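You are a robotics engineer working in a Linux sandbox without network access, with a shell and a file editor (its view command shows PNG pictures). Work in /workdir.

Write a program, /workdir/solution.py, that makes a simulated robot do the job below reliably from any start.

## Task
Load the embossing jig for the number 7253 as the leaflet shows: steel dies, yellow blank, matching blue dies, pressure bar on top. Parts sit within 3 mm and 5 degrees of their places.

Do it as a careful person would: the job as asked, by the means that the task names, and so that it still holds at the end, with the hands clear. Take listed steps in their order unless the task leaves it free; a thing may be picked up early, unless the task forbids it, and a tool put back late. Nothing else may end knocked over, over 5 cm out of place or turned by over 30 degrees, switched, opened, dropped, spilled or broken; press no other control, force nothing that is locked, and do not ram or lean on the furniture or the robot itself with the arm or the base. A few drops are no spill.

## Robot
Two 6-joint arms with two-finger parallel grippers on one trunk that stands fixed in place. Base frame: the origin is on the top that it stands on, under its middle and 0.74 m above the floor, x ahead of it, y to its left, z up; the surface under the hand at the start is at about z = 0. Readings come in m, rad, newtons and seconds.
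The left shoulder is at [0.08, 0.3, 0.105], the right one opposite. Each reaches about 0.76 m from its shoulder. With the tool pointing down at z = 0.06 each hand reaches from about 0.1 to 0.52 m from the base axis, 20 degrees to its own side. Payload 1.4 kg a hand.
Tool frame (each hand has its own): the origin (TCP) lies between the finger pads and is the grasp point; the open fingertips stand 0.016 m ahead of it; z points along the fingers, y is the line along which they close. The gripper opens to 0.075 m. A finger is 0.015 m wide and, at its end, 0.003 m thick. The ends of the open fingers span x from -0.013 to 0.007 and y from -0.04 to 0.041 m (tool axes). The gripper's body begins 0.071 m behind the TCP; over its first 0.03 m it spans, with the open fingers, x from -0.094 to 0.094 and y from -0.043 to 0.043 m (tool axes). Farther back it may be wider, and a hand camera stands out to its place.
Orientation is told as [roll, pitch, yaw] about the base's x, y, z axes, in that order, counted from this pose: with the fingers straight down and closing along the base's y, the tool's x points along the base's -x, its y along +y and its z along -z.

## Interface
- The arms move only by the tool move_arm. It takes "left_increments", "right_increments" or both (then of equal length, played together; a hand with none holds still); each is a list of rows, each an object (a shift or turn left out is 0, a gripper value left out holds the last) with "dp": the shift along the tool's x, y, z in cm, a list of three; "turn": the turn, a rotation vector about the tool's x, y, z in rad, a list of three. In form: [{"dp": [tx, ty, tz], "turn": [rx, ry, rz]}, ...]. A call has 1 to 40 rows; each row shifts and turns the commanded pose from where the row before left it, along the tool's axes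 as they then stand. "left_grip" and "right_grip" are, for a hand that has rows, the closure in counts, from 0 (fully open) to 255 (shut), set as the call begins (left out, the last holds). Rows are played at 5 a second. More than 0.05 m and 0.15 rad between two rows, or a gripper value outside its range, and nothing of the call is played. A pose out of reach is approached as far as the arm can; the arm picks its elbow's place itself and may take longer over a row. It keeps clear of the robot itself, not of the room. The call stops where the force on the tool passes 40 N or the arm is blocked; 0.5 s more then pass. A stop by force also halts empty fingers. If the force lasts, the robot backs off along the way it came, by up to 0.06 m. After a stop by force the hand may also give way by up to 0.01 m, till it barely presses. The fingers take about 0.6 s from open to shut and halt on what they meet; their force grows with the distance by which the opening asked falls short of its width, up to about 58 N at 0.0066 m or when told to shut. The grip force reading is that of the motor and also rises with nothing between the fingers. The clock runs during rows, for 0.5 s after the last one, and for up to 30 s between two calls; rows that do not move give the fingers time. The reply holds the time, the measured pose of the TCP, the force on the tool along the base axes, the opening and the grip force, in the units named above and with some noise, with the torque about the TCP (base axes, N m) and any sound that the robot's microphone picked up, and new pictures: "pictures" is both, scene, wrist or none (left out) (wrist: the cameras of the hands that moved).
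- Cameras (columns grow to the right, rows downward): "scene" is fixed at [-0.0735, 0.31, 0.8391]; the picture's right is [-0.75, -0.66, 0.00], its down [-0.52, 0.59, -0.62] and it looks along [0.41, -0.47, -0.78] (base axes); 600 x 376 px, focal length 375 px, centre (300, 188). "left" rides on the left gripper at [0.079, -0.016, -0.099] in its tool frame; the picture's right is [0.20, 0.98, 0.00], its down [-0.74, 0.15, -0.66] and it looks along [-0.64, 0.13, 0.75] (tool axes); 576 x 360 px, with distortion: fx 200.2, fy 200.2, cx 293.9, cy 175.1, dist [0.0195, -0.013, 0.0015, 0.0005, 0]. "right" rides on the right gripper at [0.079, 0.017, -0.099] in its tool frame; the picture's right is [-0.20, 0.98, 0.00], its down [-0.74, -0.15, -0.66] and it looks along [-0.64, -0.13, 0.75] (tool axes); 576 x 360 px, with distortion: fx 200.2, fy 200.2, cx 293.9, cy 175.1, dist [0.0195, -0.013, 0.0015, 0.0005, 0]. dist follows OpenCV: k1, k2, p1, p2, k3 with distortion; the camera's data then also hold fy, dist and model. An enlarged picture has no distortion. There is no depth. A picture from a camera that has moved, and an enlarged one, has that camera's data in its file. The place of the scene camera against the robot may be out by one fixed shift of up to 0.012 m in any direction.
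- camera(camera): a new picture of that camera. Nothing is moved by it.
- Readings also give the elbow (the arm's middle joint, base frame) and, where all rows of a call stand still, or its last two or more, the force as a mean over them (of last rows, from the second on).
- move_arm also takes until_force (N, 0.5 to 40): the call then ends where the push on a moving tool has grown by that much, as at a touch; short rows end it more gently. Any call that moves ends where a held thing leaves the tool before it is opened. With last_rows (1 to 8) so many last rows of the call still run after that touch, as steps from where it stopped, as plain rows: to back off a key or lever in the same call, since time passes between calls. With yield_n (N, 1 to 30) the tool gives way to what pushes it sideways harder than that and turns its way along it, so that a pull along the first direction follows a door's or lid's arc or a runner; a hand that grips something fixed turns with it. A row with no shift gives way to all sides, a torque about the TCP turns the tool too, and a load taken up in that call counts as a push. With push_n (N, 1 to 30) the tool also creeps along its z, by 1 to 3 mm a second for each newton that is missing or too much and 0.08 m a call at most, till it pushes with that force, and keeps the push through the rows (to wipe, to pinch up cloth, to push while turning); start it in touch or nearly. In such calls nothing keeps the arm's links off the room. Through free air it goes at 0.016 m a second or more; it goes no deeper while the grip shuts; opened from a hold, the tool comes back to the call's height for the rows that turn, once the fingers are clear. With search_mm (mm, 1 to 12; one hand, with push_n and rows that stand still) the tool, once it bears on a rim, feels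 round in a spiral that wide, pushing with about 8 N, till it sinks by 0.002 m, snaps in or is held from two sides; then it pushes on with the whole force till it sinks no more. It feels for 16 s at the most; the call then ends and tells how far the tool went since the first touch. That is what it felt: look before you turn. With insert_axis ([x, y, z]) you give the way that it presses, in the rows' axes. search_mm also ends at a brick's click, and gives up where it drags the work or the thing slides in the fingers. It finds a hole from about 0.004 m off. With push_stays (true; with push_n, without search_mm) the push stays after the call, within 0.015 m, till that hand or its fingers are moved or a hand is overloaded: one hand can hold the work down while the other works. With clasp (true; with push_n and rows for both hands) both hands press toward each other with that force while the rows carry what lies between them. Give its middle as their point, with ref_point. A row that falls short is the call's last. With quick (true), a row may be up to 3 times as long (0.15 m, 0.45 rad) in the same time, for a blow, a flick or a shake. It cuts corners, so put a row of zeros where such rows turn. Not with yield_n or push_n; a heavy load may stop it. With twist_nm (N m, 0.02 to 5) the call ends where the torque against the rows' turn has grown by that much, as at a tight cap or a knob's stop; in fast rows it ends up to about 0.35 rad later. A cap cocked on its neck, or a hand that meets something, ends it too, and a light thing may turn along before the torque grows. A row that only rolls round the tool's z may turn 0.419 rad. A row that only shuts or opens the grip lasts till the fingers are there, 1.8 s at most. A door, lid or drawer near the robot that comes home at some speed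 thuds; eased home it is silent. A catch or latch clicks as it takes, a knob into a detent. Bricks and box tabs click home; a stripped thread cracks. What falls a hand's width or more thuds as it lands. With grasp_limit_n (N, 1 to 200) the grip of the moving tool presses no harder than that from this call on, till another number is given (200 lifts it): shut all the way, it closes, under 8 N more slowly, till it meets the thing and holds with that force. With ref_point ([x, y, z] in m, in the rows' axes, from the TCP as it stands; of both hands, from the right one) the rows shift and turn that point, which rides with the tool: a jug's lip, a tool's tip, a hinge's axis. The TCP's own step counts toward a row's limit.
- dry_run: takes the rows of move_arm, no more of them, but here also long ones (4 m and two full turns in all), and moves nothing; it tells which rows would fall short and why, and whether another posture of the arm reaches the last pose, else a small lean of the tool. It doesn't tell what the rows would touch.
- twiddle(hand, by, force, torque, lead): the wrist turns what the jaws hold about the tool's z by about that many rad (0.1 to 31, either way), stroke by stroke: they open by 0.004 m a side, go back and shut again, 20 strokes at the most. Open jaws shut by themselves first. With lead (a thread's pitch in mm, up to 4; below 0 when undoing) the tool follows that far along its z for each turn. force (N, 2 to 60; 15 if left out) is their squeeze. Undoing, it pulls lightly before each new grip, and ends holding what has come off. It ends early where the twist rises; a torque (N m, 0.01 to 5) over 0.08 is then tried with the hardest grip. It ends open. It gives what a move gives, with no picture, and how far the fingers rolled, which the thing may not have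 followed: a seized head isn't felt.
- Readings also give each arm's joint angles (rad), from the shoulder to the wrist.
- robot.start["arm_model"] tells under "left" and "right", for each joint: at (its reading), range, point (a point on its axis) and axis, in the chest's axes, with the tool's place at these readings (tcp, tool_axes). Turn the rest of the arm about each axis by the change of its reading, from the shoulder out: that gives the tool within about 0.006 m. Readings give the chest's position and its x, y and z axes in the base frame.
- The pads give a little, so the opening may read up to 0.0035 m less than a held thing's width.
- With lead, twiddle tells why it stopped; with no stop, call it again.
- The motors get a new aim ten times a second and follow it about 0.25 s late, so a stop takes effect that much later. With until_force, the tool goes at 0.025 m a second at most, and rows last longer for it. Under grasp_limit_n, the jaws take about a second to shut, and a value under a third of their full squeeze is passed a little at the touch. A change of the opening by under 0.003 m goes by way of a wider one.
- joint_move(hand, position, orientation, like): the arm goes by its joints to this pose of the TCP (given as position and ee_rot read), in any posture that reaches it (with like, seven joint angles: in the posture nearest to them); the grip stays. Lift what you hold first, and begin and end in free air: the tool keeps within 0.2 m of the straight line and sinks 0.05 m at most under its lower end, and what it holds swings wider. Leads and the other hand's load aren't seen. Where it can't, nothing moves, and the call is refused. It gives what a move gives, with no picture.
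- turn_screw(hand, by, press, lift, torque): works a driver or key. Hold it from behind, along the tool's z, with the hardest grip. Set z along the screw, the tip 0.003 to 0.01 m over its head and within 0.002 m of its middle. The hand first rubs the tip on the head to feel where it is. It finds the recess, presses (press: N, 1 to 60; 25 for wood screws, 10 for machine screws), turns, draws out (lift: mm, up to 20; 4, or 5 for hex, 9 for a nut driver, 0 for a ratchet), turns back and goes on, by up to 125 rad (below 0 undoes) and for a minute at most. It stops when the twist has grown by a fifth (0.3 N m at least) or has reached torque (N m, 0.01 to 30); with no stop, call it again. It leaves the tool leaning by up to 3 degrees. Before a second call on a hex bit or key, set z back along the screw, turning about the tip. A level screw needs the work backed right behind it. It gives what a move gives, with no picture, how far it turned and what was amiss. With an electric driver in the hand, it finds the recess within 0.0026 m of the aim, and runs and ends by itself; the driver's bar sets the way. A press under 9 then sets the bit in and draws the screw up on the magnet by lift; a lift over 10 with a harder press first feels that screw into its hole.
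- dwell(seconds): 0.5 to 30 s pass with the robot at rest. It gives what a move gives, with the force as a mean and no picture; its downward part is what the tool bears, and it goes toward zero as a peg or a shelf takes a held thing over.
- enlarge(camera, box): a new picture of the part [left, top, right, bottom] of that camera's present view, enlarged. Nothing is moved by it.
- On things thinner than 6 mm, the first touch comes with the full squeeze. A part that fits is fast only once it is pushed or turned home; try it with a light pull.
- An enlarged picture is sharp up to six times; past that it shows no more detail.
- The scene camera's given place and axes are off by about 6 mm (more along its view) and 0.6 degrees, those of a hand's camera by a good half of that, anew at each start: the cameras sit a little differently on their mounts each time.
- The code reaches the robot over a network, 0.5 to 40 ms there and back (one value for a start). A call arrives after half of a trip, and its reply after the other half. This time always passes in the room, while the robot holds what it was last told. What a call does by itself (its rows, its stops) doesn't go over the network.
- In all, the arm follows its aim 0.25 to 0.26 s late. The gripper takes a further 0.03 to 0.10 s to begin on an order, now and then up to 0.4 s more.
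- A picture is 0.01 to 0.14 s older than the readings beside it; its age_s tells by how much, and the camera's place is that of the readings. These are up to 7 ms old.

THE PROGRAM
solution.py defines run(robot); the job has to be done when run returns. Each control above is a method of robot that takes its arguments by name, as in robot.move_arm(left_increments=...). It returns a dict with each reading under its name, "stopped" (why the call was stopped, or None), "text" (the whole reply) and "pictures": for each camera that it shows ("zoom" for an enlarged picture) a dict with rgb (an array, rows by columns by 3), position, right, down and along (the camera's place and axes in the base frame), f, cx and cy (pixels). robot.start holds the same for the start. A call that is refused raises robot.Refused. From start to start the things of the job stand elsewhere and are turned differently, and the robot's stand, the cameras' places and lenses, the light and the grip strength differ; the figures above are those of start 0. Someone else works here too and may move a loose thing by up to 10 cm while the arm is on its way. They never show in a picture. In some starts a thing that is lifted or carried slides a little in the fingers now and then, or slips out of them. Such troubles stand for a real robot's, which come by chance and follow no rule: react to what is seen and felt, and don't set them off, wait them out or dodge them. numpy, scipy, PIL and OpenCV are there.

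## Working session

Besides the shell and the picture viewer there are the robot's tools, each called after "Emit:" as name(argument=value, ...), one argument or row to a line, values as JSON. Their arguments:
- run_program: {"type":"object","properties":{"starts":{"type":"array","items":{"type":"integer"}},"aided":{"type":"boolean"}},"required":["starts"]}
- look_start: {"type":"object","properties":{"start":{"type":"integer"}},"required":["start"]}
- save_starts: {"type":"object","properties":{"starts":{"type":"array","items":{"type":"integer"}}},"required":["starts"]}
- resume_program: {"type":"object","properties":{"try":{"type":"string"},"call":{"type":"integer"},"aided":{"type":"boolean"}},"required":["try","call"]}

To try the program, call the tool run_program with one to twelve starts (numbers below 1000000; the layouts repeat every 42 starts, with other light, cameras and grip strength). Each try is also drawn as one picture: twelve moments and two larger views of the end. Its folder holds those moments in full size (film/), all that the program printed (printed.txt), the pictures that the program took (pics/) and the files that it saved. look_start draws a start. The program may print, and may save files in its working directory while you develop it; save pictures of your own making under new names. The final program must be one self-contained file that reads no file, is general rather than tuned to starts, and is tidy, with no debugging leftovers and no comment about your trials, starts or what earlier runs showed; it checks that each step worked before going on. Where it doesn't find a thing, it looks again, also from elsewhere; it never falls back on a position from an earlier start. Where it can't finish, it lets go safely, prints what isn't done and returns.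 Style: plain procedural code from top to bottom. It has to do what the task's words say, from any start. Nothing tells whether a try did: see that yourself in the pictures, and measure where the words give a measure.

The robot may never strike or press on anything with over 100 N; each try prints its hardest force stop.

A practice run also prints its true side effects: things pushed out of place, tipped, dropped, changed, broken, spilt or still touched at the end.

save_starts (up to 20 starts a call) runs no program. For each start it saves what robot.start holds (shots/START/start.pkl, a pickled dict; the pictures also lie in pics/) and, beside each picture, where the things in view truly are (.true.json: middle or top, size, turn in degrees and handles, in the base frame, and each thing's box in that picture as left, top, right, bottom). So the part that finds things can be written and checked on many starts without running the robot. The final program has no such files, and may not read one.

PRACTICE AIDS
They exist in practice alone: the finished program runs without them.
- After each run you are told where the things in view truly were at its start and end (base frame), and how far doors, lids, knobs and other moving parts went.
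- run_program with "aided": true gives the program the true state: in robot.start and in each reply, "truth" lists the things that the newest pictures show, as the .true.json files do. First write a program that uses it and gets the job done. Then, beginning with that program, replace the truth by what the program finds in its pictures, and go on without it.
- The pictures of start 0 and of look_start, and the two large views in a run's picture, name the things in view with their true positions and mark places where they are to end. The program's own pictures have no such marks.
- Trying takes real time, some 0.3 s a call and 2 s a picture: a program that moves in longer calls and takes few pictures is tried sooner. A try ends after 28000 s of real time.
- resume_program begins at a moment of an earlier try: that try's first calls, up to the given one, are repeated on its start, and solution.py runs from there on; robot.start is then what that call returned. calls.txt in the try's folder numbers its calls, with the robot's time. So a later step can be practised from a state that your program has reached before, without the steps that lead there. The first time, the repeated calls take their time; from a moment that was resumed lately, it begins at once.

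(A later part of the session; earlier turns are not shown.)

```bash
cd /workdir/dev; cat src/c_motion.py src/d_plan.py
```

```text
# ---------------------------------------------------------------- the robot's state

class Trouble(Exception):
    """A step has not worked."""


def read_pose(reading, hand):
    return pose(Rotation.from_euler('xyz', reading[hand + '_ee_rot']).as_matrix() @ DOWN, reading[hand + '_position'])


def new_bot(robot):
    """All that the program knows. model holds eight joint errors for each arm, then the jig's x, y and yaw."""
    start = robot.start
    bot = SimpleNamespace(robot=robot, reading=start, arms={}, lenses={}, things={}, loaded={}, held=None, failed=[],
                          duds=[], model=np.zeros(19), doubt=np.diag(np.square(([0.035] * 6 + [0.015] * 2) * 2 + [1, 1, 3])),
                          floor=np.zeros(FLOOR.shape[:2], np.float32))
    for camera, picture in start['pictures'].items():
        bot.lenses[camera] = SimpleNamespace(pose=picture_pose(picture), f=picture['f'], cast=np.zeros(2),
                                             centre=np.array([picture['cx'], picture['cy']]),
                                             size=np.array(picture['rgb'].shape[1::-1]))
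    for hand in HANDS:
        tool = read_pose(start, hand)
        bot.arms[hand] = SimpleNamespace(command=tool, side=np.zeros(6), trim=np.zeros(6), parked=False,
                                         mount=inverse(tool) @ bot.lenses[hand].pose)
    return bot


def joint_errors(model, hand, joints):
    """How far the true joints are from their readings: fixed offsets, and the sag under the arm's weight."""
    errors = model[8 * HANDS.index(hand):][:8]
    forearm = FOREARM * np.sin(joints[1] + joints[2] - KINK)
    return errors[:6] + [0, errors[6] * (2 * UPPER_ARM * np.sin(joints[1]) + forearm), errors[7] * forearm, 0, 0, 0]


def read_joints(bot, hand):
    return joints_for(hand, read_pose(bot.reading, hand))


def tool_pose(bot, hand, model=None):
    joints = read_joints(bot, hand)
    return forward(hand, joints + joint_errors(bot.model if model is None else model, hand, joints))


def motor_joints(bot, hand, tool):
    joints = joints_for(hand, tool)
    return joints - joint_errors(bot.model, hand, joints)


def leeway(bot, hand, tool):
    """The angle by which the joints keep off their limits at this pose; below zero it is out of reach."""
    joints = motor_joints(bot, hand, tool)
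    return min((joints - LIMITS[:, 0]).min(), (LIMITS[:, 1] - joints).min(), joints_for(hand, tool)[2] - LIMITS[2, 0])


def opening(bot, hand):
    return bot.reading[hand + '_gripper_width']


def learn(bot, hand, name, found, z):
    """Corrects the joint errors by the sight of a thing that lies level at height z; the jig also keeps its place.

    Returns the thing's pose under the corrected errors.
    """
    in_tool = inverse(tool_pose(bot, hand)) @ found.pose

    def misfit(model):
        frame = tool_pose(bot, hand, model) @ in_tool
        return np.r_[frame[:2, 3] - model[16:18], frame[2, 3] - z, -frame[1, 2], frame[0, 2],
                     wrap(yaw_of(frame) - model[18])]

    used = list(range(6)) if name == 'jig' else [2, 3, 4]
    noise = (4 * found.error + np.diag(np.square([0.0012] * 3 + [0.005] * 3)))[np.ix_(used, used)]
    slopes = np.transpose([misfit(bot.model + 1e-5 * e) - misfit(bot.model) for e in np.eye(19)])[used] / 1e-5
    error = misfit(bot.model)[used]

    def surprise():
        return error @ np.linalg.solve(slopes @ bot.doubt @ slopes.T + noise, error)

    if name == 'jig' and surprise() > 25:
        bot.doubt[16:, 16:] += np.eye(3)
    if surprise() < 40:
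        gain = bot.doubt @ slopes.T @ np.linalg.inv(slopes @ bot.doubt @ slopes.T + noise)
        bot.model, bot.doubt = bot.model - gain @ error, bot.doubt - gain @ slopes @ bot.doubt
        bot.doubt += np.diag(np.square([0.0004] * 16 + [0.0003, 0.0003, 0.001]))
    return tool_pose(bot, hand) @ in_tool


def look(bot, camera, points=None):
    """A new view from a camera: all that it sees, or enlarged so that it just shows these points."""
    lens = bot.lenses[camera]
    if camera in HANDS:
        lens.pose = tool_pose(bot, camera) @ bot.arms[camera].mount
    middle, half = lens.size / 2, lens.size / 2
    if points is not None:
        pixels = np.clip(project(lens, points), 0, lens.size)
        half = half * np.clip((np.ptp(pixels, axis=0) / lens.size).max(), 1 / 6, 1)
        middle = np.clip((pixels.min(0) + pixels.max(0)) / 2, half, lens.size - half)
    box = [int(value) for value in np.round([*(middle - half), *(middle + half)])]
    view = make_view(bot.robot.enlarge(camera=camera, box=box)['pictures']['zoom'], lens.pose, lens.cast)
    view.clear[:3], view.clear[-3:], view.clear[:, :3], view.clear[:, -3:] = 0, 0, 0, 0
    if camera in HANDS:
        cover_hand(view, tool_pose(bot, camera), opening(bot, camera))
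    return view


# ---------------------------------------------------------------- moving

def between(start, goal, step, angle):
    """Poses along the straight way to the goal, the goal included."""
    shift, turn = goal[:3, 3] - start[:3, 3], turn_of(inverse(start) @ goal)
    count = max(1, int(np.ceil(max(np.linalg.norm(shift) / step, np.linalg.norm(turn) / angle))))
    return [pose(start[:3, :3] @ rotation(turn * s), start[:3, 3] + shift * s) for s in np.arange(1, count + 1) / count]


def row_to(start, goal):
    step = inverse(start) @ goal
    return {'dp': (100 * step[:3, 3]).tolist(), 'turn': turn_of(step).tolist()}


def play(bot, hand, rows, width=None, **options):
    if width is not None:
        options[hand + '_grip'] = int(round(255 * (1 - np.clip(width, 0, OPEN) / OPEN)))
    bot.arms[hand].parked = False
    for first in range(0, len(rows), 40):
        bot.reading = bot.robot.move_arm(**{hand + '_increments': rows[first:first + 40]}, **options)
        if bot.reading['stopped']:
            bot.arms[hand].command = read_pose(bot.reading, hand)
            raise Trouble(f"the {hand} arm was stopped: {bot.reading['stopped']}")


def move(bot, hand, goals, width=None, step=0.03, rest=1, free=True):
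    """Takes the tool through the goals, leading each joint by its friction. In free air it learns what else lags."""
    arm, here, last, rows = bot.arms[hand], tool_pose(bot, hand), read_joints(bot, hand), []
    for goal in goals:
        for frame in between(here, goal, step, 0.12):
            wanted = motor_joints(bot, hand, frame)
            arm.side, last = np.clip(arm.side + (wanted - last) / 0.0015, -1, 1), wanted
            for command in between(arm.command, forward(hand, wanted + arm.trim + FRICTION * arm.side), 0.045, 0.145):
                rows.append(row_to(arm.command, command))
                arm.command = command
        here = goal
    play(bot, hand, rows + [{}] * rest, width)
    if free:
        if distance(tool_pose(bot, hand), here) > 0.025:
            arm.command, arm.trim = read_pose(bot.reading, hand), np.zeros(6)
            raise Trouble(f'the {hand} arm has not got to its goal')
        arm.trim = np.clip(arm.trim + 0.7 * (last - read_joints(bot, hand)), -0.025, 0.025)


def distance(a, b):
    return np.linalg.norm(a[:3, 3] - b[:3, 3])


def settle(bot, hand, goal, tolerance, lever=0.03, step=0.01):
    """Moves to a goal nearby until the readings agree with it; turns count by what they do at the lever's end."""
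    for _ in range(5):
        move(bot, hand, [goal], step=step, rest=2)
        here = tool_pose(bot, hand)
        if np.hypot(distance(here, goal), lever * np.linalg.norm(turn_of(inverse(here) @ goal))) < tolerance:
            return


def grip(bot, hand, width, **options):
    play(bot, hand, [{}] * 5, width, **options)


# ---------------------------------------------------------------- keeping clear

CELL = 0.004
FLOOR = ground((0.4, 0), (0.6, 1.0), CELL, 0)


def cells(points):
    return np.clip(np.round((points[..., :2] - FLOOR[0, 0, :2]) / CELL).astype(np.int32), 0,
                   np.array(FLOOR.shape[1::-1], np.int32) - 1)


def stamp(heights, points, height):
    area = cv2.fillConvexPoly(np.zeros(heights.shape, np.uint8), cv2.convexHull(cells(points)), 1) > 0
    heights[area] = np.maximum(heights[area], height)
    return area


def map_floor(bot, views):
    """The heights of all that is not part of the job: low for any other thing, tall for the white leaflet."""
    table, white = (np.max([overhead(view, view.maps[colour], FLOOR) for view in views], 0) > 0.5
                    for colour in ('table', 'white'))
    other = (~table).astype(np.uint8)
    for name, frame in bot.things.items():
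        other[stamp(np.zeros(table.shape), apply(frame, corners(name, 0.014)), 0)] = 0
    other = cv2.morphologyEx(other, cv2.MORPH_OPEN, disc(5))
    sheet = cv2.morphologyEx((other & white).astype(np.uint8), cv2.MORPH_CLOSE, disc(13)) & other
    sheet = cv2.morphologyEx(sheet, cv2.MORPH_OPEN, disc(23))
    bot.floor = np.maximum(0.028 * other, np.minimum(3 * CELL * cv2.distanceTransform(sheet, cv2.DIST_L2, 3), 0.27))
    bot.floor = bot.floor.astype(np.float32)
    for place, radius, height in ((BASE['left'], 0.04, 0.15), (BASE['right'], 0.04, 0.15), (np.zeros(3), 0.03, 0.6)):
        bot.floor[np.linalg.norm(FLOOR[..., :2] - place[:2], axis=2) < radius] = height


def obstacles(bot, without, margin):
    """A map of the heights of all things but these, each widened by the margin."""
    heights = bot.floor.copy()
    frames = {name: frame for name, frame in bot.things.items() if name not in without}
    if 'jig' in frames:
        frames.update({name: frames['jig'] @ seat for name, seat in bot.loaded.items()})
        for x, y, radius, _, top in PINS:
            stamp(heights, apply(frames['jig'], np.c_[rectangle(radius, radius) + [x, y], np.zeros(4)]), FEET + top)
    for name, frame in frames.items():
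        box = apply(frame, corners(name))
        stamp(heights, box, box[:, 2].max() + RELIEF)
    return cv2.dilate(heights, disc(2 * round(margin / CELL) + 1))


def hand_points(width):
    """Points on the fingers, the gripper's body and the camera, in the tool's frame."""
    sections = [(0.013, -0.006, 0.003, 0.003), (0.0, -0.013, 0.009, 0.007), (-0.02, -0.02, 0.015, 0.014),
                (-0.045, -0.035, 0.022, 0.025)]
    fingers = [(x, side * (width / 2 + y), z) for z, back, front, thick in sections
               for side in (-1, 1) for x in (back, (back + front) / 2, front) for y in (0, thick)]
    return np.array(fingers + list(product(np.linspace(-0.094, 0.094, 13), np.linspace(-0.045, 0.045, 7), [-0.071])))


def part_points(name):
    width, length, _ = SIZE[kind_of(name)]
    return ground((0, 0), (width / 2, length / 2), min(width / 4, 0.009), 0).reshape(-1, 3)


def clearance(heights, points):
    at = cells(points)
    return (points[:, 2] - heights[at[:, 1], at[:, 0]]).min()


def radius_of(hand, frame):
    return np.linalg.norm(frame[:2, 3] - BASE[hand][:2])


def at_radius(hand, frame, radius):
    out = unit(np.r_[frame[:2, 3] - BASE[hand][:2], 0]) * (radius - radius_of(hand, frame))
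    return pose(frame[:3, :3], frame[:3, 3] + out)


def within_reach(bot, hand, frame):
    """The pose, drawn toward the arm's base as far as it takes."""
    for pull in np.arange(0, 0.2, 0.005):
        nearer = at_radius(hand, frame, radius_of(hand, frame) - pull)
        if leeway(bot, hand, nearer) > 0.03:
            return nearer
    return frame


def levelled(tool, held):
    """The tool's pose, tilted so that the part that it holds is level."""
    up = (tool @ held)[:3, 2]
    return pose(rotation(unit(np.cross(up, [0, 0, 1])) * np.arccos(np.clip(up[2], -1, 1))) @ tool[:3, :3], tool[:3, 3])


def upper_hull(values):
    hull = []
    for i, value in enumerate(values):
        while len(hull) > 1 and ((values[hull[-1]] - values[hull[-2]]) * (i - hull[-2])
                                 <= (value - values[hull[-2]]) * (hull[-1] - hull[-2])):
            hull.pop()
        hull.append(i)
    return np.interp(np.arange(len(values)), hull, values[hull])


def route(bot, hand, start, goal, width, name=None, held=None):
    """Poses that take the hand, and a part held level, over the obstacles and no higher; None if there is no way."""
    body = hand_points(width) if name is None else np.vstack([hand_points(width), apply(held, part_points(name))])
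    first, last = joints_for(hand, start), joints_for(hand, goal)
    count = 2 + int(np.max(abs(last - first) * [25, 25, 25, 15, 15, 10]))
    swing = [forward(hand, first + s * (last - first)) for s in np.linspace(0, 1, count)]
    if name is not None and tilt_of(goal @ held) < 0.1:
        swing = [levelled(frame, held) for frame in swing]
    for margin, aside in ((0.02, 0.012), (0.012, 0.008), (0.005, 0.004)):
        heights = obstacles(bot, [name], aside)
        for widest in (1.0, 0.48, 0.42, 0.36, 0.3, 0.24):
            arc = [at_radius(hand, frame, np.clip(radius_of(hand, frame), 0.17, widest)) for frame in swing]
            path = [start] + between(start, arc[0], 0.012, 0.1) + arc[1:] + between(arc[-1], goal, 0.012, 0.1)
            z = np.array([frame[2, 3] for frame in path])
            lowest = z + [margin - clearance(heights, apply(frame, body)) for frame in path]
            lifts = np.maximum(upper_hull(lowest) - z, 0)
            path = [raised(frame, lift) for frame, lift in zip(path, lifts)]
            if max(lifts[0], lifts[-1]) < 0.07 and all(leeway(bot, hand, frame) > 0.012 for frame in path[1:]):
                return path + [goal]
    return None


def thinned(path, step):
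    """The path with poses about a step apart, slower and with a halt at either end."""
    kept = [path[0], path[0]]
    for i, frame in enumerate(path[1:-2], 1):
        stride = step * min(1, 0.3 + 0.15 * min(i, len(path) - 2 - i))
        if distance(kept[-1], frame) > stride or np.linalg.norm(turn_of(inverse(kept[-1]) @ frame)) > 3.5 * stride:
            kept.append(frame)
    return kept + [path[-2], path[-2], path[-1]]


def clear_of_robot(bot, hand, path):
    """Whether the robot itself lets the arm follow a path."""
    poses = [bot.arms[hand].command] + [forward(hand, motor_joints(bot, hand, path[i]))
                                        for i in np.unique(np.linspace(0, len(path) - 1, 20).astype(int))]
    reply = bot.robot.dry_run(**{hand + '_increments': [row_to(a, b) for a, b in zip(poses, poses[1:])]})
    return 'fall short' not in reply['text']


def travel(bot, hand, goal, width=None):
    load = (bot.held.name, bot.held.pose) if bot.held and bot.held.hand == hand else ()
    path = route(bot, hand, tool_pose(bot, hand), goal, max(opening(bot, hand), width or 0), *load)
    if path is None:
        raise Trouble(f'the {hand} arm has no clear way')
    move(bot, hand, thinned(path, 0.016 if load else 0.022), width, step=0.04)


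def park(bot, hand):
    if not bot.arms[hand].parked:
        travel(bot, hand, forward(hand, [1.1 * SIDE[hand], -0.15, 1.65, 1.35, 0, 0]))
        bot.arms[hand].parked = True


def other_hand(hand):
    return HANDS[1 - HANDS.index(hand)]


# ---------------------------------------------------------------- choosing grasps and places

FINGERTIP, FINGERTIP_RADIUS = np.array([-0.002, 0, 0.009]), 0.007


@lru_cache(None)
def grasps(kind):
    """The ways to hold a part, the plainest first: the tool's pose in the part's frame and how wide it opens."""
    width, length, _ = SIZE[kind]
    die, found = kind in ('steel', 'blue'), []
    for quarter, pitch, lean, skew, shift in product((1, 3, 0, 2), (0, 10, -10, 20, -20, 28, 35, 40, 44),
                                                     (0, 6, -6, 12, -12), (0, 15, -15, 30, -30), (0, 0.018)):
        across = quarter % 2 == 1
        if (not die and (skew or shift or not across)) or (not across and (skew or shift or lean)):
            continue
        span = width / np.cos(np.radians(skew)) + 0.02 * np.tan(np.radians(abs(skew))) if across else length
        wide, slant = min(span + 0.02, OPEN), np.sin(np.radians(abs(lean)))
        low = -0.0045 - slant * span / 2 if kind == 'blank' else max(0.0035, 0.002 + slant * wide / 2)
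        heading = rz(quarter * np.pi / 2)
        axes = heading @ rz(np.radians(skew)) @ rx(np.radians(lean)) @ ry(-np.radians(pitch)) @ DOWN
        tool = pose(axes, heading @ [-shift, 0, low + FINGERTIP_RADIUS] - axes @ FINGERTIP)
        cost = ((pitch + 2) / 18) ** 2 + abs(lean) / 4 + abs(skew) / 6 + shift / 0.005 + (0 if across else 2)
        found.append(SimpleNamespace(cost=cost, tool=tool, wide=wide, span=width if across else length,
                                     square=not (skew or shift or (lean and kind != 'blank'))))
    return sorted(found, key=lambda grasp: grasp.cost)


def pin_top(name):
    return POST_TOP if name == 'bar' else PIN_TOP


def in_jig(name, slot, held):
    """The tool's pose in the jig's frame that seats the part. The blank goes in with the fingertips level."""
    if name == 'blank':
        lean = np.arctan2(held[1, 2], held[1, 0])
        lean = lean - np.pi * round(lean / np.pi)
        slot = raised(slot, SIZE['blank'][0] / 2 * abs(np.sin(lean))) @ pose(ry(lean))
    return slot @ inverse(held)


def slot_for(bot, hand, name, held):
    """(cost, slot) for the best way to put a part that is held so into the jig, or None."""
    options = []
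    for slot in slots(name):
        seated = in_jig(name, slot, held)
        if abs(seated[0 if kind_of(name) in ('steel', 'blue') else 1, 1]) < 0.97 or seated[2, 2] > -np.cos(0.53):
            continue
        tool = bot.things['jig'] @ seated
        room = min(leeway(bot, hand, raised(tool, up)) for up in (0, pin_top(name) - slot[2, 3] + 0.016))
        if room > 0.04 and clearance(bot.floor, apply(tool, hand_points(0.04))) > 0.005:
            options.append((0.1 / room + 2 * ramp(radius_of(hand, tool), 0.2, 0.12), slot))
    return min(options, key=lambda option: option[0], default=None)


def pick_cost(bot, hand, name, frame, grasp, heights):
    """What it costs to take a part at this pose with this grasp, or None where that can't be done."""
    tool = frame @ grasp.tool
    room = leeway(bot, hand, tool)
    if room < 0.025 or leeway(bot, hand, raised(tool, 0.022)) < 0.015:
        return None
    points = apply(tool, hand_points(grasp.wide))
    gap = min(clearance(heights, points) + 0.002, clearance(heights, points[points[:, 2] > 0.02]))
    if gap < -0.03:
        return None
    used = sum(name == other and hand == arm and grasp is tried for other, arm, tried in bot.failed)
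    return (grasp.cost + 0.05 / room + 2 * ramp(radius_of(hand, tool), 0.2, 0.12) + 3 * used
            + (30 - 1000 * gap if gap < 0 else 0))


def direct_grasps(bot, name):
    """(cost, hand, grasp, slot) for the grasps with which a hand can put the part into the jig."""
    found = []
    for hand, grasp in product(HANDS, grasps(kind_of(name))):
        place = slot_for(bot, hand, name, inverse(grasp.tool)) if grasp.square else None
        if place:
            found.append((place[0], hand, grasp, place[1]))
    return found


def resting_places(bot, hand, name, held):
    """Free places on the table for a held part, best first by how well it can be taken from there to the jig."""
    wide, near = obstacles(bot, [name], 0.022), obstacles(bot, [name], 0.004)
    onward = sorted(direct_grasps(bot, name), key=lambda way: way[0] + way[2].cost)
    onward = [way for arm in HANDS for way in [way for way in onward if way[1] == arm][:6]]
    footprint, body, places = part_points(name), hand_points(0.06), []
    for x, y, yaw in product(np.arange(0.14, 0.58, 0.03), np.arange(-0.6, 0.61, 0.03), np.arange(12) * np.pi / 6):
        frame = lying(x, y, 0, yaw)
        tool = frame @ inverse(held)
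        if not 0.2 < radius_of(hand, frame) < 0.56 or clearance(wide, apply(frame, footprint)) < 0:
            continue
        if leeway(bot, hand, raised(tool, 0.04)) < 0.06 or leeway(bot, hand, tool) < 0.06:
            continue
        if clearance(near, apply(raised(tool, 0.004), body)) < 0:
            continue
        costs = [(cost, pick_cost(bot, arm, name, frame, grasp, near)) for cost, arm, grasp, _ in onward
                 if radius_of(arm, frame) < 0.58]
        cost = min([a + b for a, b in costs if b is not None], default=50)
        places.append((cost + 3 * distance(frame, bot.things[name]) + 2 * distance(frame, bot.things['jig']), frame))
    return [frame for _, frame in sorted(places, key=lambda place: place[0])]


def over_slot(bot, name, slot, held, gap):
    return raised(bot.things['jig'] @ in_jig(name, slot, held), pin_top(name) - slot[2, 3] + gap)


def choose_grasp(bot, name):
    """The hand, the grasp and the way to it: straight on to the jig if that is easy, else by way of the table."""
    frame, heights, options = bot.things[name], obstacles(bot, [name], 0.004), []
    direct = {(hand, id(grasp)): (cost, slot) for cost, hand, grasp, slot in direct_grasps(bot, name)}
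    for hand, grasp in product(HANDS, grasps(kind_of(name))):
        cost = pick_cost(bot, hand, name, frame, grasp, heights) if radius_of(hand, frame) < 0.75 else None
        if cost is not None:
            onward, slot = direct.get((hand, id(grasp)), (40 if name == 'blank' else 6, None))
            options.append((cost + onward, hand, grasp, slot))
    for _, hand, grasp, slot in sorted(options, key=lambda option: option[0])[:40]:
        tool, held = frame @ grasp.tool, inverse(grasp.tool)
        above = within_reach(bot, hand, raised(tool, 0.04))
        if slot is not None and not route(bot, hand, above, over_slot(bot, name, slot, held, 0.014), grasp.span, name, held):
            continue
        path = route(bot, hand, tool_pose(bot, hand), above, grasp.wide)
        if path:
            park(bot, other_hand(hand))
            if clear_of_robot(bot, hand, path + [tool]):
                return hand, grasp
    raise Trouble(f'no hand can take the {name} where it lies')
```

```bash
cd /workdir/dev; cat src/e_job.py
```

```text
# ---------------------------------------------------------------- looking round

ON_TABLE = [0.03, 0.03, 0.008, 0.02, 0.02, 0.3]
ANYHOW = [0.03, 0.03, 0.03, 0.08, 0.08, 0.3]
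# Rounds of a search: the side to which the hand is swung, the turns of the arm's base, the hand's pitch.
ROUNDS = [(1, (1.2, 0.65, 0.1, -0.45), -0.3), (-1, (0.6, 0.1, -0.4, -0.9), -0.5), (1, (1.6, 0.9, 0.35, -0.2), -0.6)]


def rest_height(name):
    return {'jig': FEET, 'blank': BATTEN}.get(name, 0.0)


def swing_to(bot, hand, joints):
    """Goes to a posture high above all things by way of the joints; an empty hand opens."""
    start, width = read_joints(bot, hand), None if bot.held and bot.held.hand == hand else OPEN
    path = [start + s * (joints - start) for s in np.linspace(0, 1, 2 + int(8 * abs(joints - start).max()))]
    move(bot, hand, [forward(hand, q + joint_errors(bot.model, hand, q)) for q in path[1:]], width, step=0.04, rest=2)


def lookout(base, side, shoulder=-0.3, pitch=-0.3):
    """A high posture with the hand swung to one side so that its camera looks down."""
    return np.array([base, shoulder, np.pi + pitch - shoulder - 1.45, 1.45, -0.62 * side, 1.57 * side])


def rise(bot, hand):
    """Lifts the hand above all things, drawing it in first."""
    if tool_pose(bot, hand)[2, 3] < 0.1:
        park(bot, hand)
    if tool_pose(bot, hand)[2, 3] < 0.2:
        joints = read_joints(bot, hand)
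        swing_to(bot, hand, np.r_[joints[0], -0.45, 1.75, 1.45, 0, joints[5]])


def stand_by(bot, hand):
    """Takes a hand out of the other one's way and view."""
    if not bot.arms[hand].parked:
        rise(bot, hand)
        swing_to(bot, hand, np.array([1.1 * SIDE[hand], -0.45, 1.75, 1.45, 0, 0]))
        bot.arms[hand].parked = True


def find_mount(bot, hand):
    """Corrects the camera's place on the hand by where it sees the two fingertips."""
    arm, rays = bot.arms[hand], {}
    for base in (0.0, 0.4, -0.3, 0.7, 0.2, -0.5, 0.55):
        swing_to(bot, hand, lookout(base * SIDE[hand], SIDE[hand]))
        tips = {side: np.array([0.006, side * (opening(bot, hand) / 2 + 0.002), 0.013]) for side in (-1, 1)}
        tool = tool_pose(bot, hand)
        view = look(bot, hand, apply(tool, [tips[-1] - [0, 0.025, 0], tips[1] + [0, 0.025, 0]]))
        for side, tip in tips.items():
            ray = fingertip(view, apply(tool, tip))
            if ray is not None:
                rays[side] = np.eye(3) - np.outer(*[arm.mount[:3, :3] @ ray] * 2)
        if len(rays) == 2:
            place = np.linalg.solve(sum(rays.values()), sum(rays[side] @ tips[side] for side in rays))
            if np.linalg.norm(place - arm.mount[:3, 3]) < 0.016:
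                arm.mount = pose(arm.mount[:3, :3], place)
                return
            rays = {}
    print(f'The {hand} camera has not seen its fingertips; its place is taken as given.')


def screens_for(bot, name):
    """The parts that may stand between a camera and this thing."""
    screens = {other: frame for other, frame in bot.things.items() if other not in (name, 'jig')}
    if name != 'jig' and 'jig' in bot.things:
        screens.update({other: bot.things['jig'] @ seat for other, seat in bot.loaded.items() if other != name})
    return {other: frame for other, frame in screens.items()
            if name not in bot.things or distance(frame, bot.things[name]) < 0.3}


def fit_thing(bot, views, name, guess, spread, doubt):
    return fit(views, name, guess, spread, doubt, bot.loaded if name == 'jig' else {}, screens_for(bot, name))


def fit_around(bot, views, name, guess, spread, doubt, rings=2):
    """Fits from the guess and, as long as the fit is poor, from places ever farther round it."""
    fits = []
    for x, y in sorted(product(range(-rings, rings + 1), repeat=2), key=np.linalg.norm):
        fits.append(fit_thing(bot, views, name, guess @ pose(place=[x * doubt, y * doubt, 0]), spread, doubt))
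        if fits[-1].quality > 0.62:
            break
    return max(fits, key=lambda found: found.quality)


def laid_down(view, name, frame):
    """A pose seen from afar, moved along the line of sight to the height at which the thing lies."""
    eye, top, z = view.pose[:3, 3], frame[:3, 3] + [0, 0, SIZE[kind_of(name)][2]], rest_height(name)
    x, y, _ = top + (top - eye) * (z - frame[2, 3]) / (top[2] - eye[2])
    return lying(x, y, z, yaw_of(frame))


def identify(view, kind, spot):
    """The name of the die that lies near a spot and its fit, or None twice."""
    name, guess = die_guess(view, kind, spot)
    agreement, name, guess = read_digit(view, kind, fit([view], name, guess, ON_TABLE, 0.005).pose)
    found = fit([view], name, guess, ON_TABLE, 0.003)
    return (name, found) if agreement > 0.65 and found.quality > 0.4 else (None, None)


def scan(bot, camera, wanted):
    """Looks for those of the wanted things that are missing in what one camera sees now; returns that view."""
    wide = look(bot, camera)
    missing = [name for name in wanted if name not in bot.things]
    for name in [name for name in missing if name in ('jig', 'blank', 'bar')]:
        fits, close = [], None
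        for guess in long_guesses(wide, name, rest_height(name)):
            if close is None or distance(guess, fits[-1].pose) > 0.03:
                close = look(bot, camera, apply(guess, corners(name, 0.025)))
            fits.append(fit_thing(bot, [close], name, guess, ANYHOW, 0.012))
        best = max(fits, key=lambda found: found.quality, default=None)
        if best and best.quality > 0.6:
            bot.things[name] = laid_down(wide, name, best.pose)
    for kind in sorted({kind_of(name) for name in missing} & {'steel', 'blue'}):
        for spot in die_spots(wide, kind):
            known = [frame[:3, 3] for name, frame in bot.things.items() if kind_of(name) in ('steel', 'blue')]
            if any(np.linalg.norm(place[:2] - spot[:2]) < 0.035 for place in known) or is_dud(bot, spot):
                continue
            close = look(bot, camera, spot + np.array(list(product((-0.055, 0.055), (-0.055, 0.055), (0.01,)))))
            name, found = identify(close, kind, spot)
            if name and name not in bot.loaded:
                bot.things[name] = laid_down(close, name, found.pose)
            else:
                bot.duds.append(spot)
            if all(name in bot.things for name in missing if kind_of(name) == kind):
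                break
    return wide


def is_dud(bot, spot):
    """Whether a spot is on the robot or has twice been looked at in vain."""
    on_robot = spot[0] < 0.1 and not 0.06 < abs(spot[1]) < 0.15 and abs(spot[1]) < 0.44
    return on_robot or sum(np.linalg.norm(dud - spot) < 0.025 for dud in bot.duds) > 1


def sweep(bot, wanted, thorough=False):
    """Looks over the table from above, hand after hand, and with the scene camera; returns the hands' views."""
    views = []
    for side, bases, pitch in ROUNDS:
        bot.duds = []
        for hand in HANDS:
            stand_by(bot, other_hand(hand))
            rise(bot, hand)
            for base in bases:
                swing_to(bot, hand, lookout(base * SIDE[hand], side * SIDE[hand], pitch=pitch))
                views.append(scan(bot, hand, wanted))
                if not thorough and all(name in bot.things for name in wanted):
                    return views
        if not all(name in bot.things for name in wanted):
            scan(bot, 'scene', wanted)
        if all(name in bot.things for name in wanted):
            break
    return views


def find(bot, name):
    if name not in bot.things:
        scan(bot, 'scene', [name])
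    if name not in bot.things:
        sweep(bot, [name])
    if name not in bot.things:
        raise Trouble(f'the {name} is nowhere to be seen')


def calibrate(bot, hand):
    """Learns the arm's joint errors from views of the jig out of several high postures."""
    for side, shoulder in ((1, -0.45), (1, 0.15), (-1, 0.0), (-1, -0.45)):
        options = []
        for base, pitch, tilt in product(np.arange(-1.0, 1.3, 0.1), (-0.25, -0.45, -0.65), (0.35, 0.6, 0.85)):
            joints = lookout(base * SIDE[hand], side * SIDE[hand], shoulder, pitch)
            joints[4] = np.sign(joints[4]) * tilt
            tool = forward(hand, joints)
            seen = apply(inverse(tool @ bot.arms[hand].mount), bot.things['jig'][:3, 3])
            if tool[2, 3] > 0.3 and np.linalg.norm(tool[:2, 3]) > 0.17:
                options.append((np.linalg.norm(unit(seen) - [0, -0.33, 0.94]) + 0.5 * seen[2], tuple(joints)))
        swing_to(bot, hand, np.array(min(options)[1]))
        wide = look(bot, hand)
        guesses = [guess for guess in long_guesses(wide, 'jig', FEET) if np.cos(yaw_of(guess) - yaw_of(bot.things['jig'])) > 0]
        guess = min(guesses, key=lambda frame: distance(frame, bot.things['jig']), default=bot.things['jig'])
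        close = look(bot, hand, apply(guess, corners('jig', 0.025)))
        found = fit_around(bot, [close], 'jig', long_match(close, 'jig', guess), ANYHOW, 0.012, 1)
        if found.quality > 0.6:
            bot.things['jig'] = learn(bot, hand, 'jig', found, FEET)
    stand_by(bot, hand)


def survey(bot):
    """Finds the jig, calibrates both arms on it, then finds the parts and maps all else."""
    for hand in HANDS:
        rise(bot, hand)
        find_mount(bot, hand)
        stand_by(bot, hand)
    find(bot, 'jig')
    for hand in HANDS:
        calibrate(bot, hand)
    map_floor(bot, sweep(bot, ORDER, thorough=True))
```

```bash
cd /workdir/dev; cat src/f_run.py; cat dbg.py opt.py build.sh ld.py show.py ed.py
```

```text
# ---------------------------------------------------------------- picking up

IN_HAND = [0.003, 0.006, 0.004, 0.08, 0.03, 0.03]
ON_PINS = [0.004, 0.004, 0.004, 0.04, 0.04, 0.04]


def sight(bot, hand, name, first=False):
    """Measures a part from close by; where it no longer lies as last seen, looks round for it."""
    guess, kind = bot.things[name], kind_of(name)
    view = look(bot, hand, apply(guess, corners(name, 0.025 if first else 0.01)))
    if not first:
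        seen, found = name, fit_thing(bot, [view], name, guess, ON_TABLE, 0.004)
    elif kind in ('steel', 'blue'):
        seen, found = identify(view, kind, guess[:3, 3])
    else:
        guesses = [long_match(view, name, raised(guess, z - guess[2, 3])) for z in {rest_height(name), 0}]
        fits = [fit_thing(bot, [view], name, frame, ON_TABLE, 0.008) for frame in guesses]
        seen, found = name, max(fits, key=lambda found: found.quality)
    if seen != name or found.quality < 0.45:
        del bot.things[name]
        scan(bot, hand, [name])
        raise Trouble(f'the {name} does not lie where it was seen')
    frame, z = found.pose, rest_height(name) if found.pose[2, 3] > rest_height(name) / 2 else 0
    if first and abs(frame[2, 3] - z) < 0.008:
        frame = learn(bot, hand, name, found, z)
    bot.things[name] = lying(*frame[:3, 3], yaw_of(frame))


def lift(bot, hand, height):
    """Raises the hand, straight up as far as the arm reaches."""
    here = tool_pose(bot, hand)
    move(bot, hand, [within_reach(bot, hand, raised(here, height * s)) for s in (0.1, 0.4, 0.7, 1)], step=0.008)


def see_held(bot, views=None):
    """Measures how the part lies in the fingers."""
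    held = bot.held
    tool = tool_pose(bot, held.hand)
    if opening(bot, held.hand) < 0.01:
        bot.held = None
        bot.things.pop(held.name, None)
        raise Trouble(f'the {held.name} has slipped out of the fingers')
    views = views or [look(bot, held.hand, apply(tool @ held.pose, corners(held.name, 0.015)))]
    best = fit(views, held.name, tool @ held.pose, IN_HAND, 0.004)
    if best.quality < 0.6:
        for x, z, pitch, yaw in SLIDES:
            guess = tool @ pose(ry(pitch), [x, 0, z]) @ held.pose @ pose(rz(yaw))
            best = max(best, fit(views, held.name, guess, IN_HAND, 0.005), key=lambda found: found.quality)
    if best.quality < 0.35:
        raise Trouble(f'the {held.name} cannot be made out in the fingers')
    held.pose = inverse(tool) @ best.pose


SLIDES = ([(x, 0, 0, 0) for x in (-0.008, 0.008)] + [(0, 0.005, 0, 0)] + [(0, 0, pitch, 0) for pitch in (-0.3, -0.15, 0.15, 0.3)]
          + [(0, 0, 0, yaw) for yaw in (-0.5, -0.25, 0.25, 0.5)])


def pick(bot, name):
    hand, grasp = choose_grasp(bot, name)
    planned = bot.things[name]
    travel(bot, hand, within_reach(bot, hand, raised(planned @ grasp.tool, 0.04)), grasp.wide)
    sight(bot, hand, name, first=True)
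    if distance(bot.things[name], planned) > 0.025 or np.cos(yaw_of(bot.things[name]) - yaw_of(planned)) < 0.98:
        raise Trouble(f'the {name} has been moved')
    settle(bot, hand, raised(bot.things[name] @ grasp.tool, 0.02), 0.0015)
    sight(bot, hand, name)
    bot.failed.append((name, hand, grasp))
    for _ in range(3):
        move(bot, hand, [bot.things[name] @ grasp.tool], step=0.005, rest=2)
        sight(bot, hand, name)
        miss = (inverse(bot.things[name] @ grasp.tool) @ tool_pose(bot, hand))[:3, 3]
        if np.linalg.norm(miss * [0.6, 0.6, 1]) < 0.0012:
            break
    if np.linalg.norm(miss) > 0.005:
        raise Trouble(f'the fingers have not got down beside the {name}')
    in_tool = inverse(tool_pose(bot, hand)) @ bot.things[name]
    grip(bot, hand, 0.0, grasp_limit_n=30 if name == 'blank' else 200)
    if not grasp.span - 0.006 < opening(bot, hand) < grasp.wide - 0.002:
        grip(bot, hand, grasp.wide)
        raise Trouble(f'the fingers have missed the {name}')
    in_tool[1, 3] = 0
    bot.held = SimpleNamespace(name=name, hand=hand, pose=in_tool, span=grasp.span)
    lift(bot, hand, 0.028)
    see_held(bot)
    bot.failed.pop()


# ---------------------------------------------------------------- putting down

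def let_go(bot, extra):
    """Opens the fingers by a little and takes them up and away."""
    held = bot.held
    bot.things[held.name] = tool_pose(bot, held.hand) @ held.pose
    grip(bot, held.hand, opening(bot, held.hand) + 0.002 + extra)
    bot.held = None
    lift(bot, held.hand, 0.035)


def set_aside(bot):
    """Puts the held part on a free place of the table from which it can go on to the jig."""
    held, refused = bot.held, []
    for place in resting_places(bot, held.hand, held.name, held.pose)[:200]:
        if len(refused) > 5:
            break
        if any(distance(place, other) < 0.06 for other in refused):
            continue
        path = route(bot, held.hand, tool_pose(bot, held.hand), raised(place @ inverse(held.pose), 0.035), held.span,
                     held.name, held.pose)
        refused.append(place)
        if not path or not clear_of_robot(bot, held.hand, path + [place @ inverse(held.pose)]):
            continue
        travel(bot, held.hand, path[-1])
        see_held(bot)
        settle(bot, held.hand, raised(place @ inverse(held.pose), 0.008), 0.003)
        move(bot, held.hand, [raised(place @ inverse(held.pose), -0.003)], step=0.004, rest=2, free=False)
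        if (tool_pose(bot, held.hand) @ held.pose)[2, 3] > 0.006:
            lift(bot, held.hand, 0.03)
            continue
        let_go(bot, 0.014)
        frame = bot.things[held.name]
        bot.things[held.name] = lying(*frame[:2, 3], 0, yaw_of(frame))
        return
    raise Trouble(f'there is no free place for the {held.name}')


def see_work(bot, hand, name, frame, doubt):
    """Measures the jig, with a part at this pose on or over it; returns the views."""
    views = [look(bot, hand, apply(frame, corners(name, 0.018))),
             look(bot, hand, apply(bot.things['jig'], corners('jig', 0.015)))]
    bot.things[name] = frame
    found = fit_around(bot, views, 'jig', bot.things['jig'], [0.015, 0.015, 0.006, 0.02, 0.02, 0.04], doubt)
    if found.quality < 0.45:
        del bot.things['jig']
        raise Trouble('the jig does not stand where it was seen')
    bot.things['jig'] = learn(bot, hand, 'jig', found, FEET) if doubt > 0.005 else found.pose
    for view in views:
        view.pose = tool_pose(bot, hand) @ bot.arms[hand].mount
    return views


def misfit_on(bot, name, slot, frame):
    """How far the ends of a part at this pose lie beside their places, and how high it is over its seat."""
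    ends = np.array([[0, y, 0] for y, _ in HOLES.get(kind_of(name), [(0.075, 0), (-0.075, 0)])])
    off = apply(inverse(bot.things['jig'] @ slot) @ frame, ends) - ends
    return np.linalg.norm(off[:, :2] * ([1, 0.5] if name == 'blank' else 1), axis=1).max(), off[:, 2]


def see_both(bot, slot, doubt=0.004):
    held = bot.held
    views = see_work(bot, held.hand, held.name, tool_pose(bot, held.hand) @ held.pose, doubt)
    see_held(bot, views[:1])
    return misfit_on(bot, held.name, slot, tool_pose(bot, held.hand) @ held.pose)


def insert(bot, slot):
    """Steers the held part over its pins by sight, lowers it to its seat and lets go."""
    held = bot.held
    name, hand, lever = held.name, held.hand, SIZE[kind_of(held.name)][1] / 2.4
    depth, low = pin_top(name) - slot[2, 3], 0.007 if name == 'bar' else 0.0045
    travel(bot, hand, over_slot(bot, name, slot, held.pose, 0.014))
    see_both(bot, slot, 0.012)
    for _ in range(4):
        for _ in range(5):
            settle(bot, hand, over_slot(bot, name, slot, held.pose, low), 0.0006, lever)
            if see_both(bot, slot)[0] < 0.0008:
                break
        move(bot, hand, [over_slot(bot, name, slot, held.pose, -0.008)], step=0.002, rest=2, free=False)
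        if see_both(bot, slot)[1].max() < depth - 0.003:
            break
        move(bot, hand, [over_slot(bot, name, slot, held.pose, low + 0.003)], step=0.004, free=False)
    else:
        raise Trouble(f'the {name} does not find its pins')
    for extra in (0.003, 0.009):
        move(bot, hand, [over_slot(bot, name, slot, held.pose, -depth - extra)], step=0.004, rest=2, free=False)
        if misfit_on(bot, name, slot, tool_pose(bot, hand) @ held.pose)[1].mean() < 0.002:
            break
    move(bot, hand, [raised(tool_pose(bot, hand), -0.0005)], free=False)
    let_go(bot, 0.005)


def check_seat(bot, hand, name, slot):
    """Notes the part as loaded if it is seen to sit in its place."""
    views = see_work(bot, hand, name, bot.things['jig'] @ slot, 0.004)
    found = fit_thing(bot, views[:1], name, bot.things[name], ON_PINS, 0.006)
    beside, above = misfit_on(bot, name, slot, found.pose)
    if found.quality < 0.35 or beside > 0.003 or abs(above).max() > 0.003:
        bot.things[name] = found.pose
        raise Trouble(f'the {name} does not sit in its place')
    bot.loaded[name] = slot
    del bot.things[name]


# ---------------------------------------------------------------- the job

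def load(bot, name):
    """Takes one part to its place in the jig, beginning anew after each trouble."""
    for _ in range(10):
        try:
            find(bot, 'jig')
            if not bot.held:
                find(bot, name)
                pick(bot, name)
            hand = bot.held.hand
            place = slot_for(bot, hand, name, bot.held.pose)
            if place is None:
                set_aside(bot)
                continue
            insert(bot, place[1])
            check_seat(bot, hand, name, place[1])
            return True
        except Trouble as trouble:
            print(f'{name}: {trouble}.')
            for hand in HANDS:
                if not bot.arms[hand].parked and tool_pose(bot, hand)[2, 3] < 0.07:
                    lift(bot, hand, 0.03)
    return False


def run(robot):
    bot = new_bot(robot)
    survey(bot)
    for name in ORDER:
        if not load(bot, name):
            break
    for hand in HANDS:
        park(bot, hand)
    missing = [name for name in ORDER if name not in bot.loaded]
    print('Not done: ' + ', '.join(missing) + '.' if missing else 'The jig is loaded.')


# ======================= development wrapper =======================
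import pickle as _pk, time as _tm, traceback as _tb, os as _os, sys as _sys
np.set_printoptions(precision=1, suppress=True, linewidth=170)
BUDGET = 1500
_D = SimpleNamespace(calls=0, c0=0, n=0, bot=None, t0=_tm.time(), truth={}, log=[])
_print = print
def _p(*a):
    with open('dbg.txt', 'a') as f: _print('[%3d %4.0f]' % (_D.calls, _tm.time() - _D.t0), *a, file=f)
def print(*a): _p('!!', *a); _print('[%d]' % _D.calls, *a)
def _fmt(T): return '%s r%s y%.1f' % (1000 * T[:3, 3], np.degrees([-T[1, 2], T[0, 2]]), np.degrees(yaw_of(T)))
class _R:
    def __init__(s, r): s.r = r; s.start = r.start; s.Refused = r.Refused
    def __getattr__(s, k):
        f = getattr(s.r, k)
        def g(**a):
            if _D.calls - _D.c0 > BUDGET: _p('BUDGET'); raise SystemExit
            _D.calls += 1; o = f(**a)
            if o.get('truth'): _D.last_truth = o['truth']
            if k == 'dry_run' and 'short' in o['text']: _p('dry', o['text'][:200])
            if k == 'move_arm' and ('sound' in o['text'] or 'short' in o['text'] or o['stopped']): _p('MOVE', [l for l in o['text'].split('\n') if 'sound' in l or 'short' in l or 'stopped' in l])
            return o
        return g
_play = play
def play(bot, hand, rows, width=None, **o):
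    try: _play(bot, hand, rows, width, **o)
    finally: _D.log.append(('move', dict(id=_D.calls, hand=hand, rows=len(rows), cmd=joints_for(hand, bot.arms[hand].command), q=read_joints(bot, hand), F=bot.reading[hand + '_contact_force'], w=opening(bot, hand), t=bot.reading['time_s'], by=_sys._getframe(2).f_code.co_name)))
_look = look
def look(bot, camera, points=None):
    v = _look(bot, camera, points); v.id = _D.calls; v.camera = camera
    d = dict(vars(v)); d.pop('maps'); d['rgb'] = cv2.imencode('.jpg', v.rgb.astype(np.uint8), [cv2.IMWRITE_JPEG_QUALITY, 98, cv2.IMWRITE_JPEG_SAMPLING_FACTOR, cv2.IMWRITE_JPEG_SAMPLING_FACTOR_444])[1]; d['clear'] = cv2.imencode('.png', v.clear.astype(np.uint8))[1]
    d['truth'] = getattr(_D, 'last_truth', None); d['cast'] = bot.lenses[camera].cast.copy()
    if camera in HANDS: d.update(tool=tool_pose(bot, camera), q=read_joints(bot, camera), side=bot.arms[camera].side.copy(), width=opening(bot, camera))
    _D.log.append(('view', d)); return v
_fit = fit
def fit(views, name, guess, spread, doubt, riders={}, screens={}):
    f = _fit(views, name, guess, spread, doubt, riders, screens)
    _D.log.append(('fit', dict(views=[v.id for v in views], poses=[v.pose.copy() for v in views], name=name, guess=guess, spread=spread, doubt=doubt, riders=dict(riders), screens=dict(screens), pose=f.pose, quality=f.quality, by=[n for n in (_sys._getframe(i).f_code.co_name for i in (1, 2, 3, 4)) if n not in ('fit_thing', 'fit_around', '<listcomp>')][0], error=getattr(f, 'error', None))))
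    if VERBOSE > 1: _p('   fit', name, 'q%.2f' % f.quality, getattr(f, 'count', 0), _fmt(f.pose), 'moved', 1000 * (f.pose - guess)[:3, 3])
    return f
_KIND = {'steel': 'steel die', 'blue': 'nylon die', 'blank': 'plate blank', 'bar': 'pressure bar', 'jig': 'embossing jig'}
def _true(name, T):
    t = getattr(_D, 'last_truth', None)
    if isinstance(t, dict): t = t.get('things')
    c = [x for x in t or [] if x['name'] == _KIND[kind_of(name)]]
    if not c: return ''
    x = min(c, key=lambda x: np.linalg.norm(np.array(x['centre']) - T[:3, 3]))
    return 'TRUE[%d %d z%d y%d t%d]' % (1000 * x['centre'][0], 1000 * x['centre'][1], 1000 * x['foot_top_z'][0], x['yaw'], x['tilt'])
def _wrap(name, after):
    f = globals()[name]
    def g(*a, **k):
        r = f(*a, **k); after(r, *a, **k); return r
    globals()[name] = g
VERBOSE = 1
_wrap('find_mount', lambda r, b, h: _p('mount', h, 1000 * b.arms[h].mount[:3, 3]))
_wrap('calibrate', lambda r, b, h: _p('calib', h, np.degrees(b.model[8 * HANDS.index(h):][:8]), _fmt(b.things['jig'])))
_wrap('choose_grasp', lambda r, b, n: _p('GRASP', n, r[0], 'cost %.1f span %.0f' % (r[1].cost, r[1].span * 1000), 'z-axis', 100 * r[1].tool[:3, 2], 'at', _fmt(b.things[n])))
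_wrap('see_held', lambda r, b, v=None: None if v else _p(' held', 1000 * b.held.pose[:3, 3], np.degrees(turn_of(b.held.pose @ pose(DOWN @ rz(np.pi / 2 * round(yaw_of(inverse(b.held.pose) @ pose(DOWN)) / (np.pi / 2)))))), 'w%.1f' % (1000 * opening(b, b.held.hand))))
_wrap('see_both', lambda r, b, s, d=0: _p(' both beside %.1f above' % (1000 * r[0]), 1000 * r[1], 'rel', _fmt(inverse(b.things['jig'] @ s) @ tool_pose(b, b.held.hand) @ b.held.pose), 'q', *['%.2f' % e['quality'] for k, e in _D.log[-2:] if k == 'fit'], 'F', np.array(b.reading[b.held.hand + '_contact_force']), 'in', 1000 * b.held.pose[:3, 3], _true(b.held.name, tool_pose(b, b.held.hand) @ b.held.pose)))
_wrap('sight', lambda r, b, h, n, first=False: _p(' sight', _fmt(b.things[n]), _true(n, b.things[n]), 'tool', 1000 * (inverse(b.things[n]) @ tool_pose(b, h))[:3, 3], 'q%.2f' % _D.log[-1][1]['quality']))
_wrap('set_aside', lambda r, b: _p(' aside'))
_wrap('check_seat', lambda r, b, h, n, s: _p('SEATED', n, _fmt(inverse(b.things['jig'] @ s) @ _D.log[-1][1]['pose']), 'q%.2f' % _D.log[-1][1]['quality'], 'jig', _fmt(b.things['jig'])))
def _state(bot, tag):
    d = dict(vars(bot)); d['robot'] = None; d['reading'] = {k: v for k, v in bot.reading.items() if k != 'pictures'}; d['failed'] = []
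    _pk.dump((d, _D.calls), open('state_%s.pkl' % tag.replace(' ', ''), 'wb'))
_wrap('new_bot', lambda r, x: setattr(_D, 'bot', r))
def _after_survey(r, b):
    for n, T in b.things.items(): _p('  thing', n, _fmt(T)) if VERBOSE > 0 else None
    _p('survey found', len(b.things)); cv2.imwrite('floor.png', np.clip(obstacles(b, [], 0) * 2500, 0, 255).astype(np.uint8).T[::-1, ::-1])
_wrap('survey', _after_survey)
_load = load
def load(bot, name):
    if name in bot.loaded: return True
    if STOP == name: raise SystemExit
    _state(bot, name); _p('=== LOAD', name, 'call', _D.calls); return _load(bot, name)
_run = run
RESUME = None; STOP = None
def run(robot):
    global new_bot, survey
    robot = _R(robot); _D.t0 = _tm.time()
    if RESUME:
        d, _D.calls = _pk.load(open(RESUME, 'rb')); bot = SimpleNamespace(**d); bot.robot = robot; _D.bot = bot; _D.c0 = _D.calls
        new_bot = lambda r: bot; survey = lambda b: None
    try: _run(robot)
    except SystemExit: pass
    except Exception: print(_tb.format_exc())
    _p('end'); _state(_D.bot, 'end'); _pk.dump(_D.log, open('log.pkl', 'wb'))
VERBOSE=1; STOP='steel 5'; BUDGET=160; RESUME='/workdir/runs/012_start2/state_steel2.pkl'
def insert(bot, slot):
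    held = bot.held
    name, hand, lever = held.name, held.hand, SIZE[kind_of(held.name)][1] / 2.4
    travel(bot, hand, over_slot(bot, name, slot, held.pose, 0.03))
    arm = bot.arms[hand]; np.set_printoptions(precision=2)
    q = joints_for(hand, arm.command); last = read_joints(bot, hand)
    def step(d, rest=1):
        nonlocal q, last
        q = q + np.radians(d); c = forward(hand, q)
        play(bot, hand, [row_to(arm.command, c)] + [{}] * rest); arm.command = c
        r = read_joints(bot, hand); _p('d', np.array(d, float), 'dq', np.degrees(r - last), 'lag', np.degrees(q - r)); last = r
    step([0] * 6, 5)
    d = np.array([.1, .2, -.2, .1, .1, .1])
    for k in (9, -14, 12, -9):
        for i in range(abs(k)): step(np.sign(k) * d)
    step([0] * 6, 5); step([0] * 6, 15)
    for k in (6, -8, 8): 
        step(np.sign(k) * d * abs(k)); step([0] * 6, 3)
        for i in range(3): step(np.sign(k) * d * .5)
    raise SystemExit
#!/bin/bash
# build.sh [extra dev files]
cd /workdir/dev; cat src/[a-z]_*.py > sol.py; cat sol.py "$@" > ../solution.py
import pickle, cv2, numpy as np, sol
from sol import *
np.set_printoptions(precision=1, suppress=True, linewidth=170)
def fmt(T): return '%s r%s y%.1f' % (1000 * T[:3, 3], np.degrees([-T[1, 2], T[0, 2]]), np.degrees(yaw_of(T)))
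def load_log(path):
    L=pickle.load(open(path,'rb'))
    return {d['id']:d for k,d in L if k=='view'}, [d for k,d in L if k=='fit']
def view(d, pose_=None):
    rgb=cv2.imdecode(d['rgb'],1)
    v=make_view(dict(rgb=rgb,f=d['f'],cx=d['centre'][0],cy=d['centre'][1]), d['pose'] if pose_ is None else pose_, d['cast'].copy())
    v.clear=cv2.imdecode(d['clear'],0).astype(np.float32); v.id=d['id']
    return v
def draw(v,name=None,frame=None,riders={},scale=1,mask=True,screens={}):
    im=cv2.resize(v.rgb[...,::-1].astype(np.uint8),None,fx=scale,fy=scale,interpolation=cv2.INTER_CUBIC)
    if mask:
        c=cv2.findContours((cv2.resize(v.clear,None,fx=scale,fy=scale)<0.5).astype(np.uint8),cv2.RETR_LIST,cv2.CHAIN_APPROX_SIMPLE)[0]
        cv2.drawContours(im,c,-1,(255,0,255),1)
    if name:
        for piece,where in {name:frame,**{p:frame@s for p,s in riders.items()}}.items():
            for pts,t,n,col,rule in edges(piece,apply(inverse(where),v.pose[:3,3]),piece!=name):
                if not len(pts): continue
                for p in project(v,apply(where,pts)):
                    if abs(p).max()<1e4: cv2.circle(im,(int(p[0]*scale*16-8),int(p[1]*scale*16-8)),12,{'rim':(0,0,255),'foot':(0,255,255),'crease':(255,255,0),'hole':(0,255,0),'pin':(255,0,255)}[rule],-1,cv2.LINE_AA,4)
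    return im
from ld import *
from mont import mont
import sys
# show.py cols scale run:start:view[:name] ...
ims=[];lab=[];cache={}
for a in sys.argv[3:]:
    r,s,i,*n=a.split(':')
    if (r,s) not in cache: cache[r,s]=load_log(f'../runs/{r}_start{s}/log.pkl')
    V,F=cache[r,s]; i=int(i)
    while i not in V: i-=1
    fs=[f for f in F if i in f['views'] and (not n or f['name'].startswith(n[0]))]
    v=view(V[i]); sc=float(sys.argv[2])
    if fs:
        last=[f for f in fs if f['name']==fs[-1]['name'] and f['by']==fs[-1]['by']]
        f=max(last,key=lambda f:f['quality']) if last[-1]['by']!='identify' else last[-1]
        v.pose=f['poses'][f['views'].index(i)]
        ims.append(draw(v,f['name'],f['pose'],f['riders'],scale=sc)); lab.append(f"{r}:{s}:{i} {f['name']} q{f['quality']:.2f} {f['by']}")
    else: ims.append(draw(v,scale=sc)); lab.append(f'{r}:{s}:{i}')
mont(ims,'o1.png',int(sys.argv[1]),1,lab)
def sub(p,*pairs):
    s=open('/workdir/dev/'+p).read()
    for a,b in zip(pairs[::2],pairs[1::2]):
        assert a in s,(p,a)
        s=s.replace(a,b)
    open('/workdir/dev/'+p,'w').write(s)
def cut(p,a,b,new):
    s=open('/workdir/dev/'+p).read(); i=s.index(a); j=s.index(b,i) if b else len(s)
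    open('/workdir/dev/'+p,'w').write(s[:i]+new+s[j:])
```

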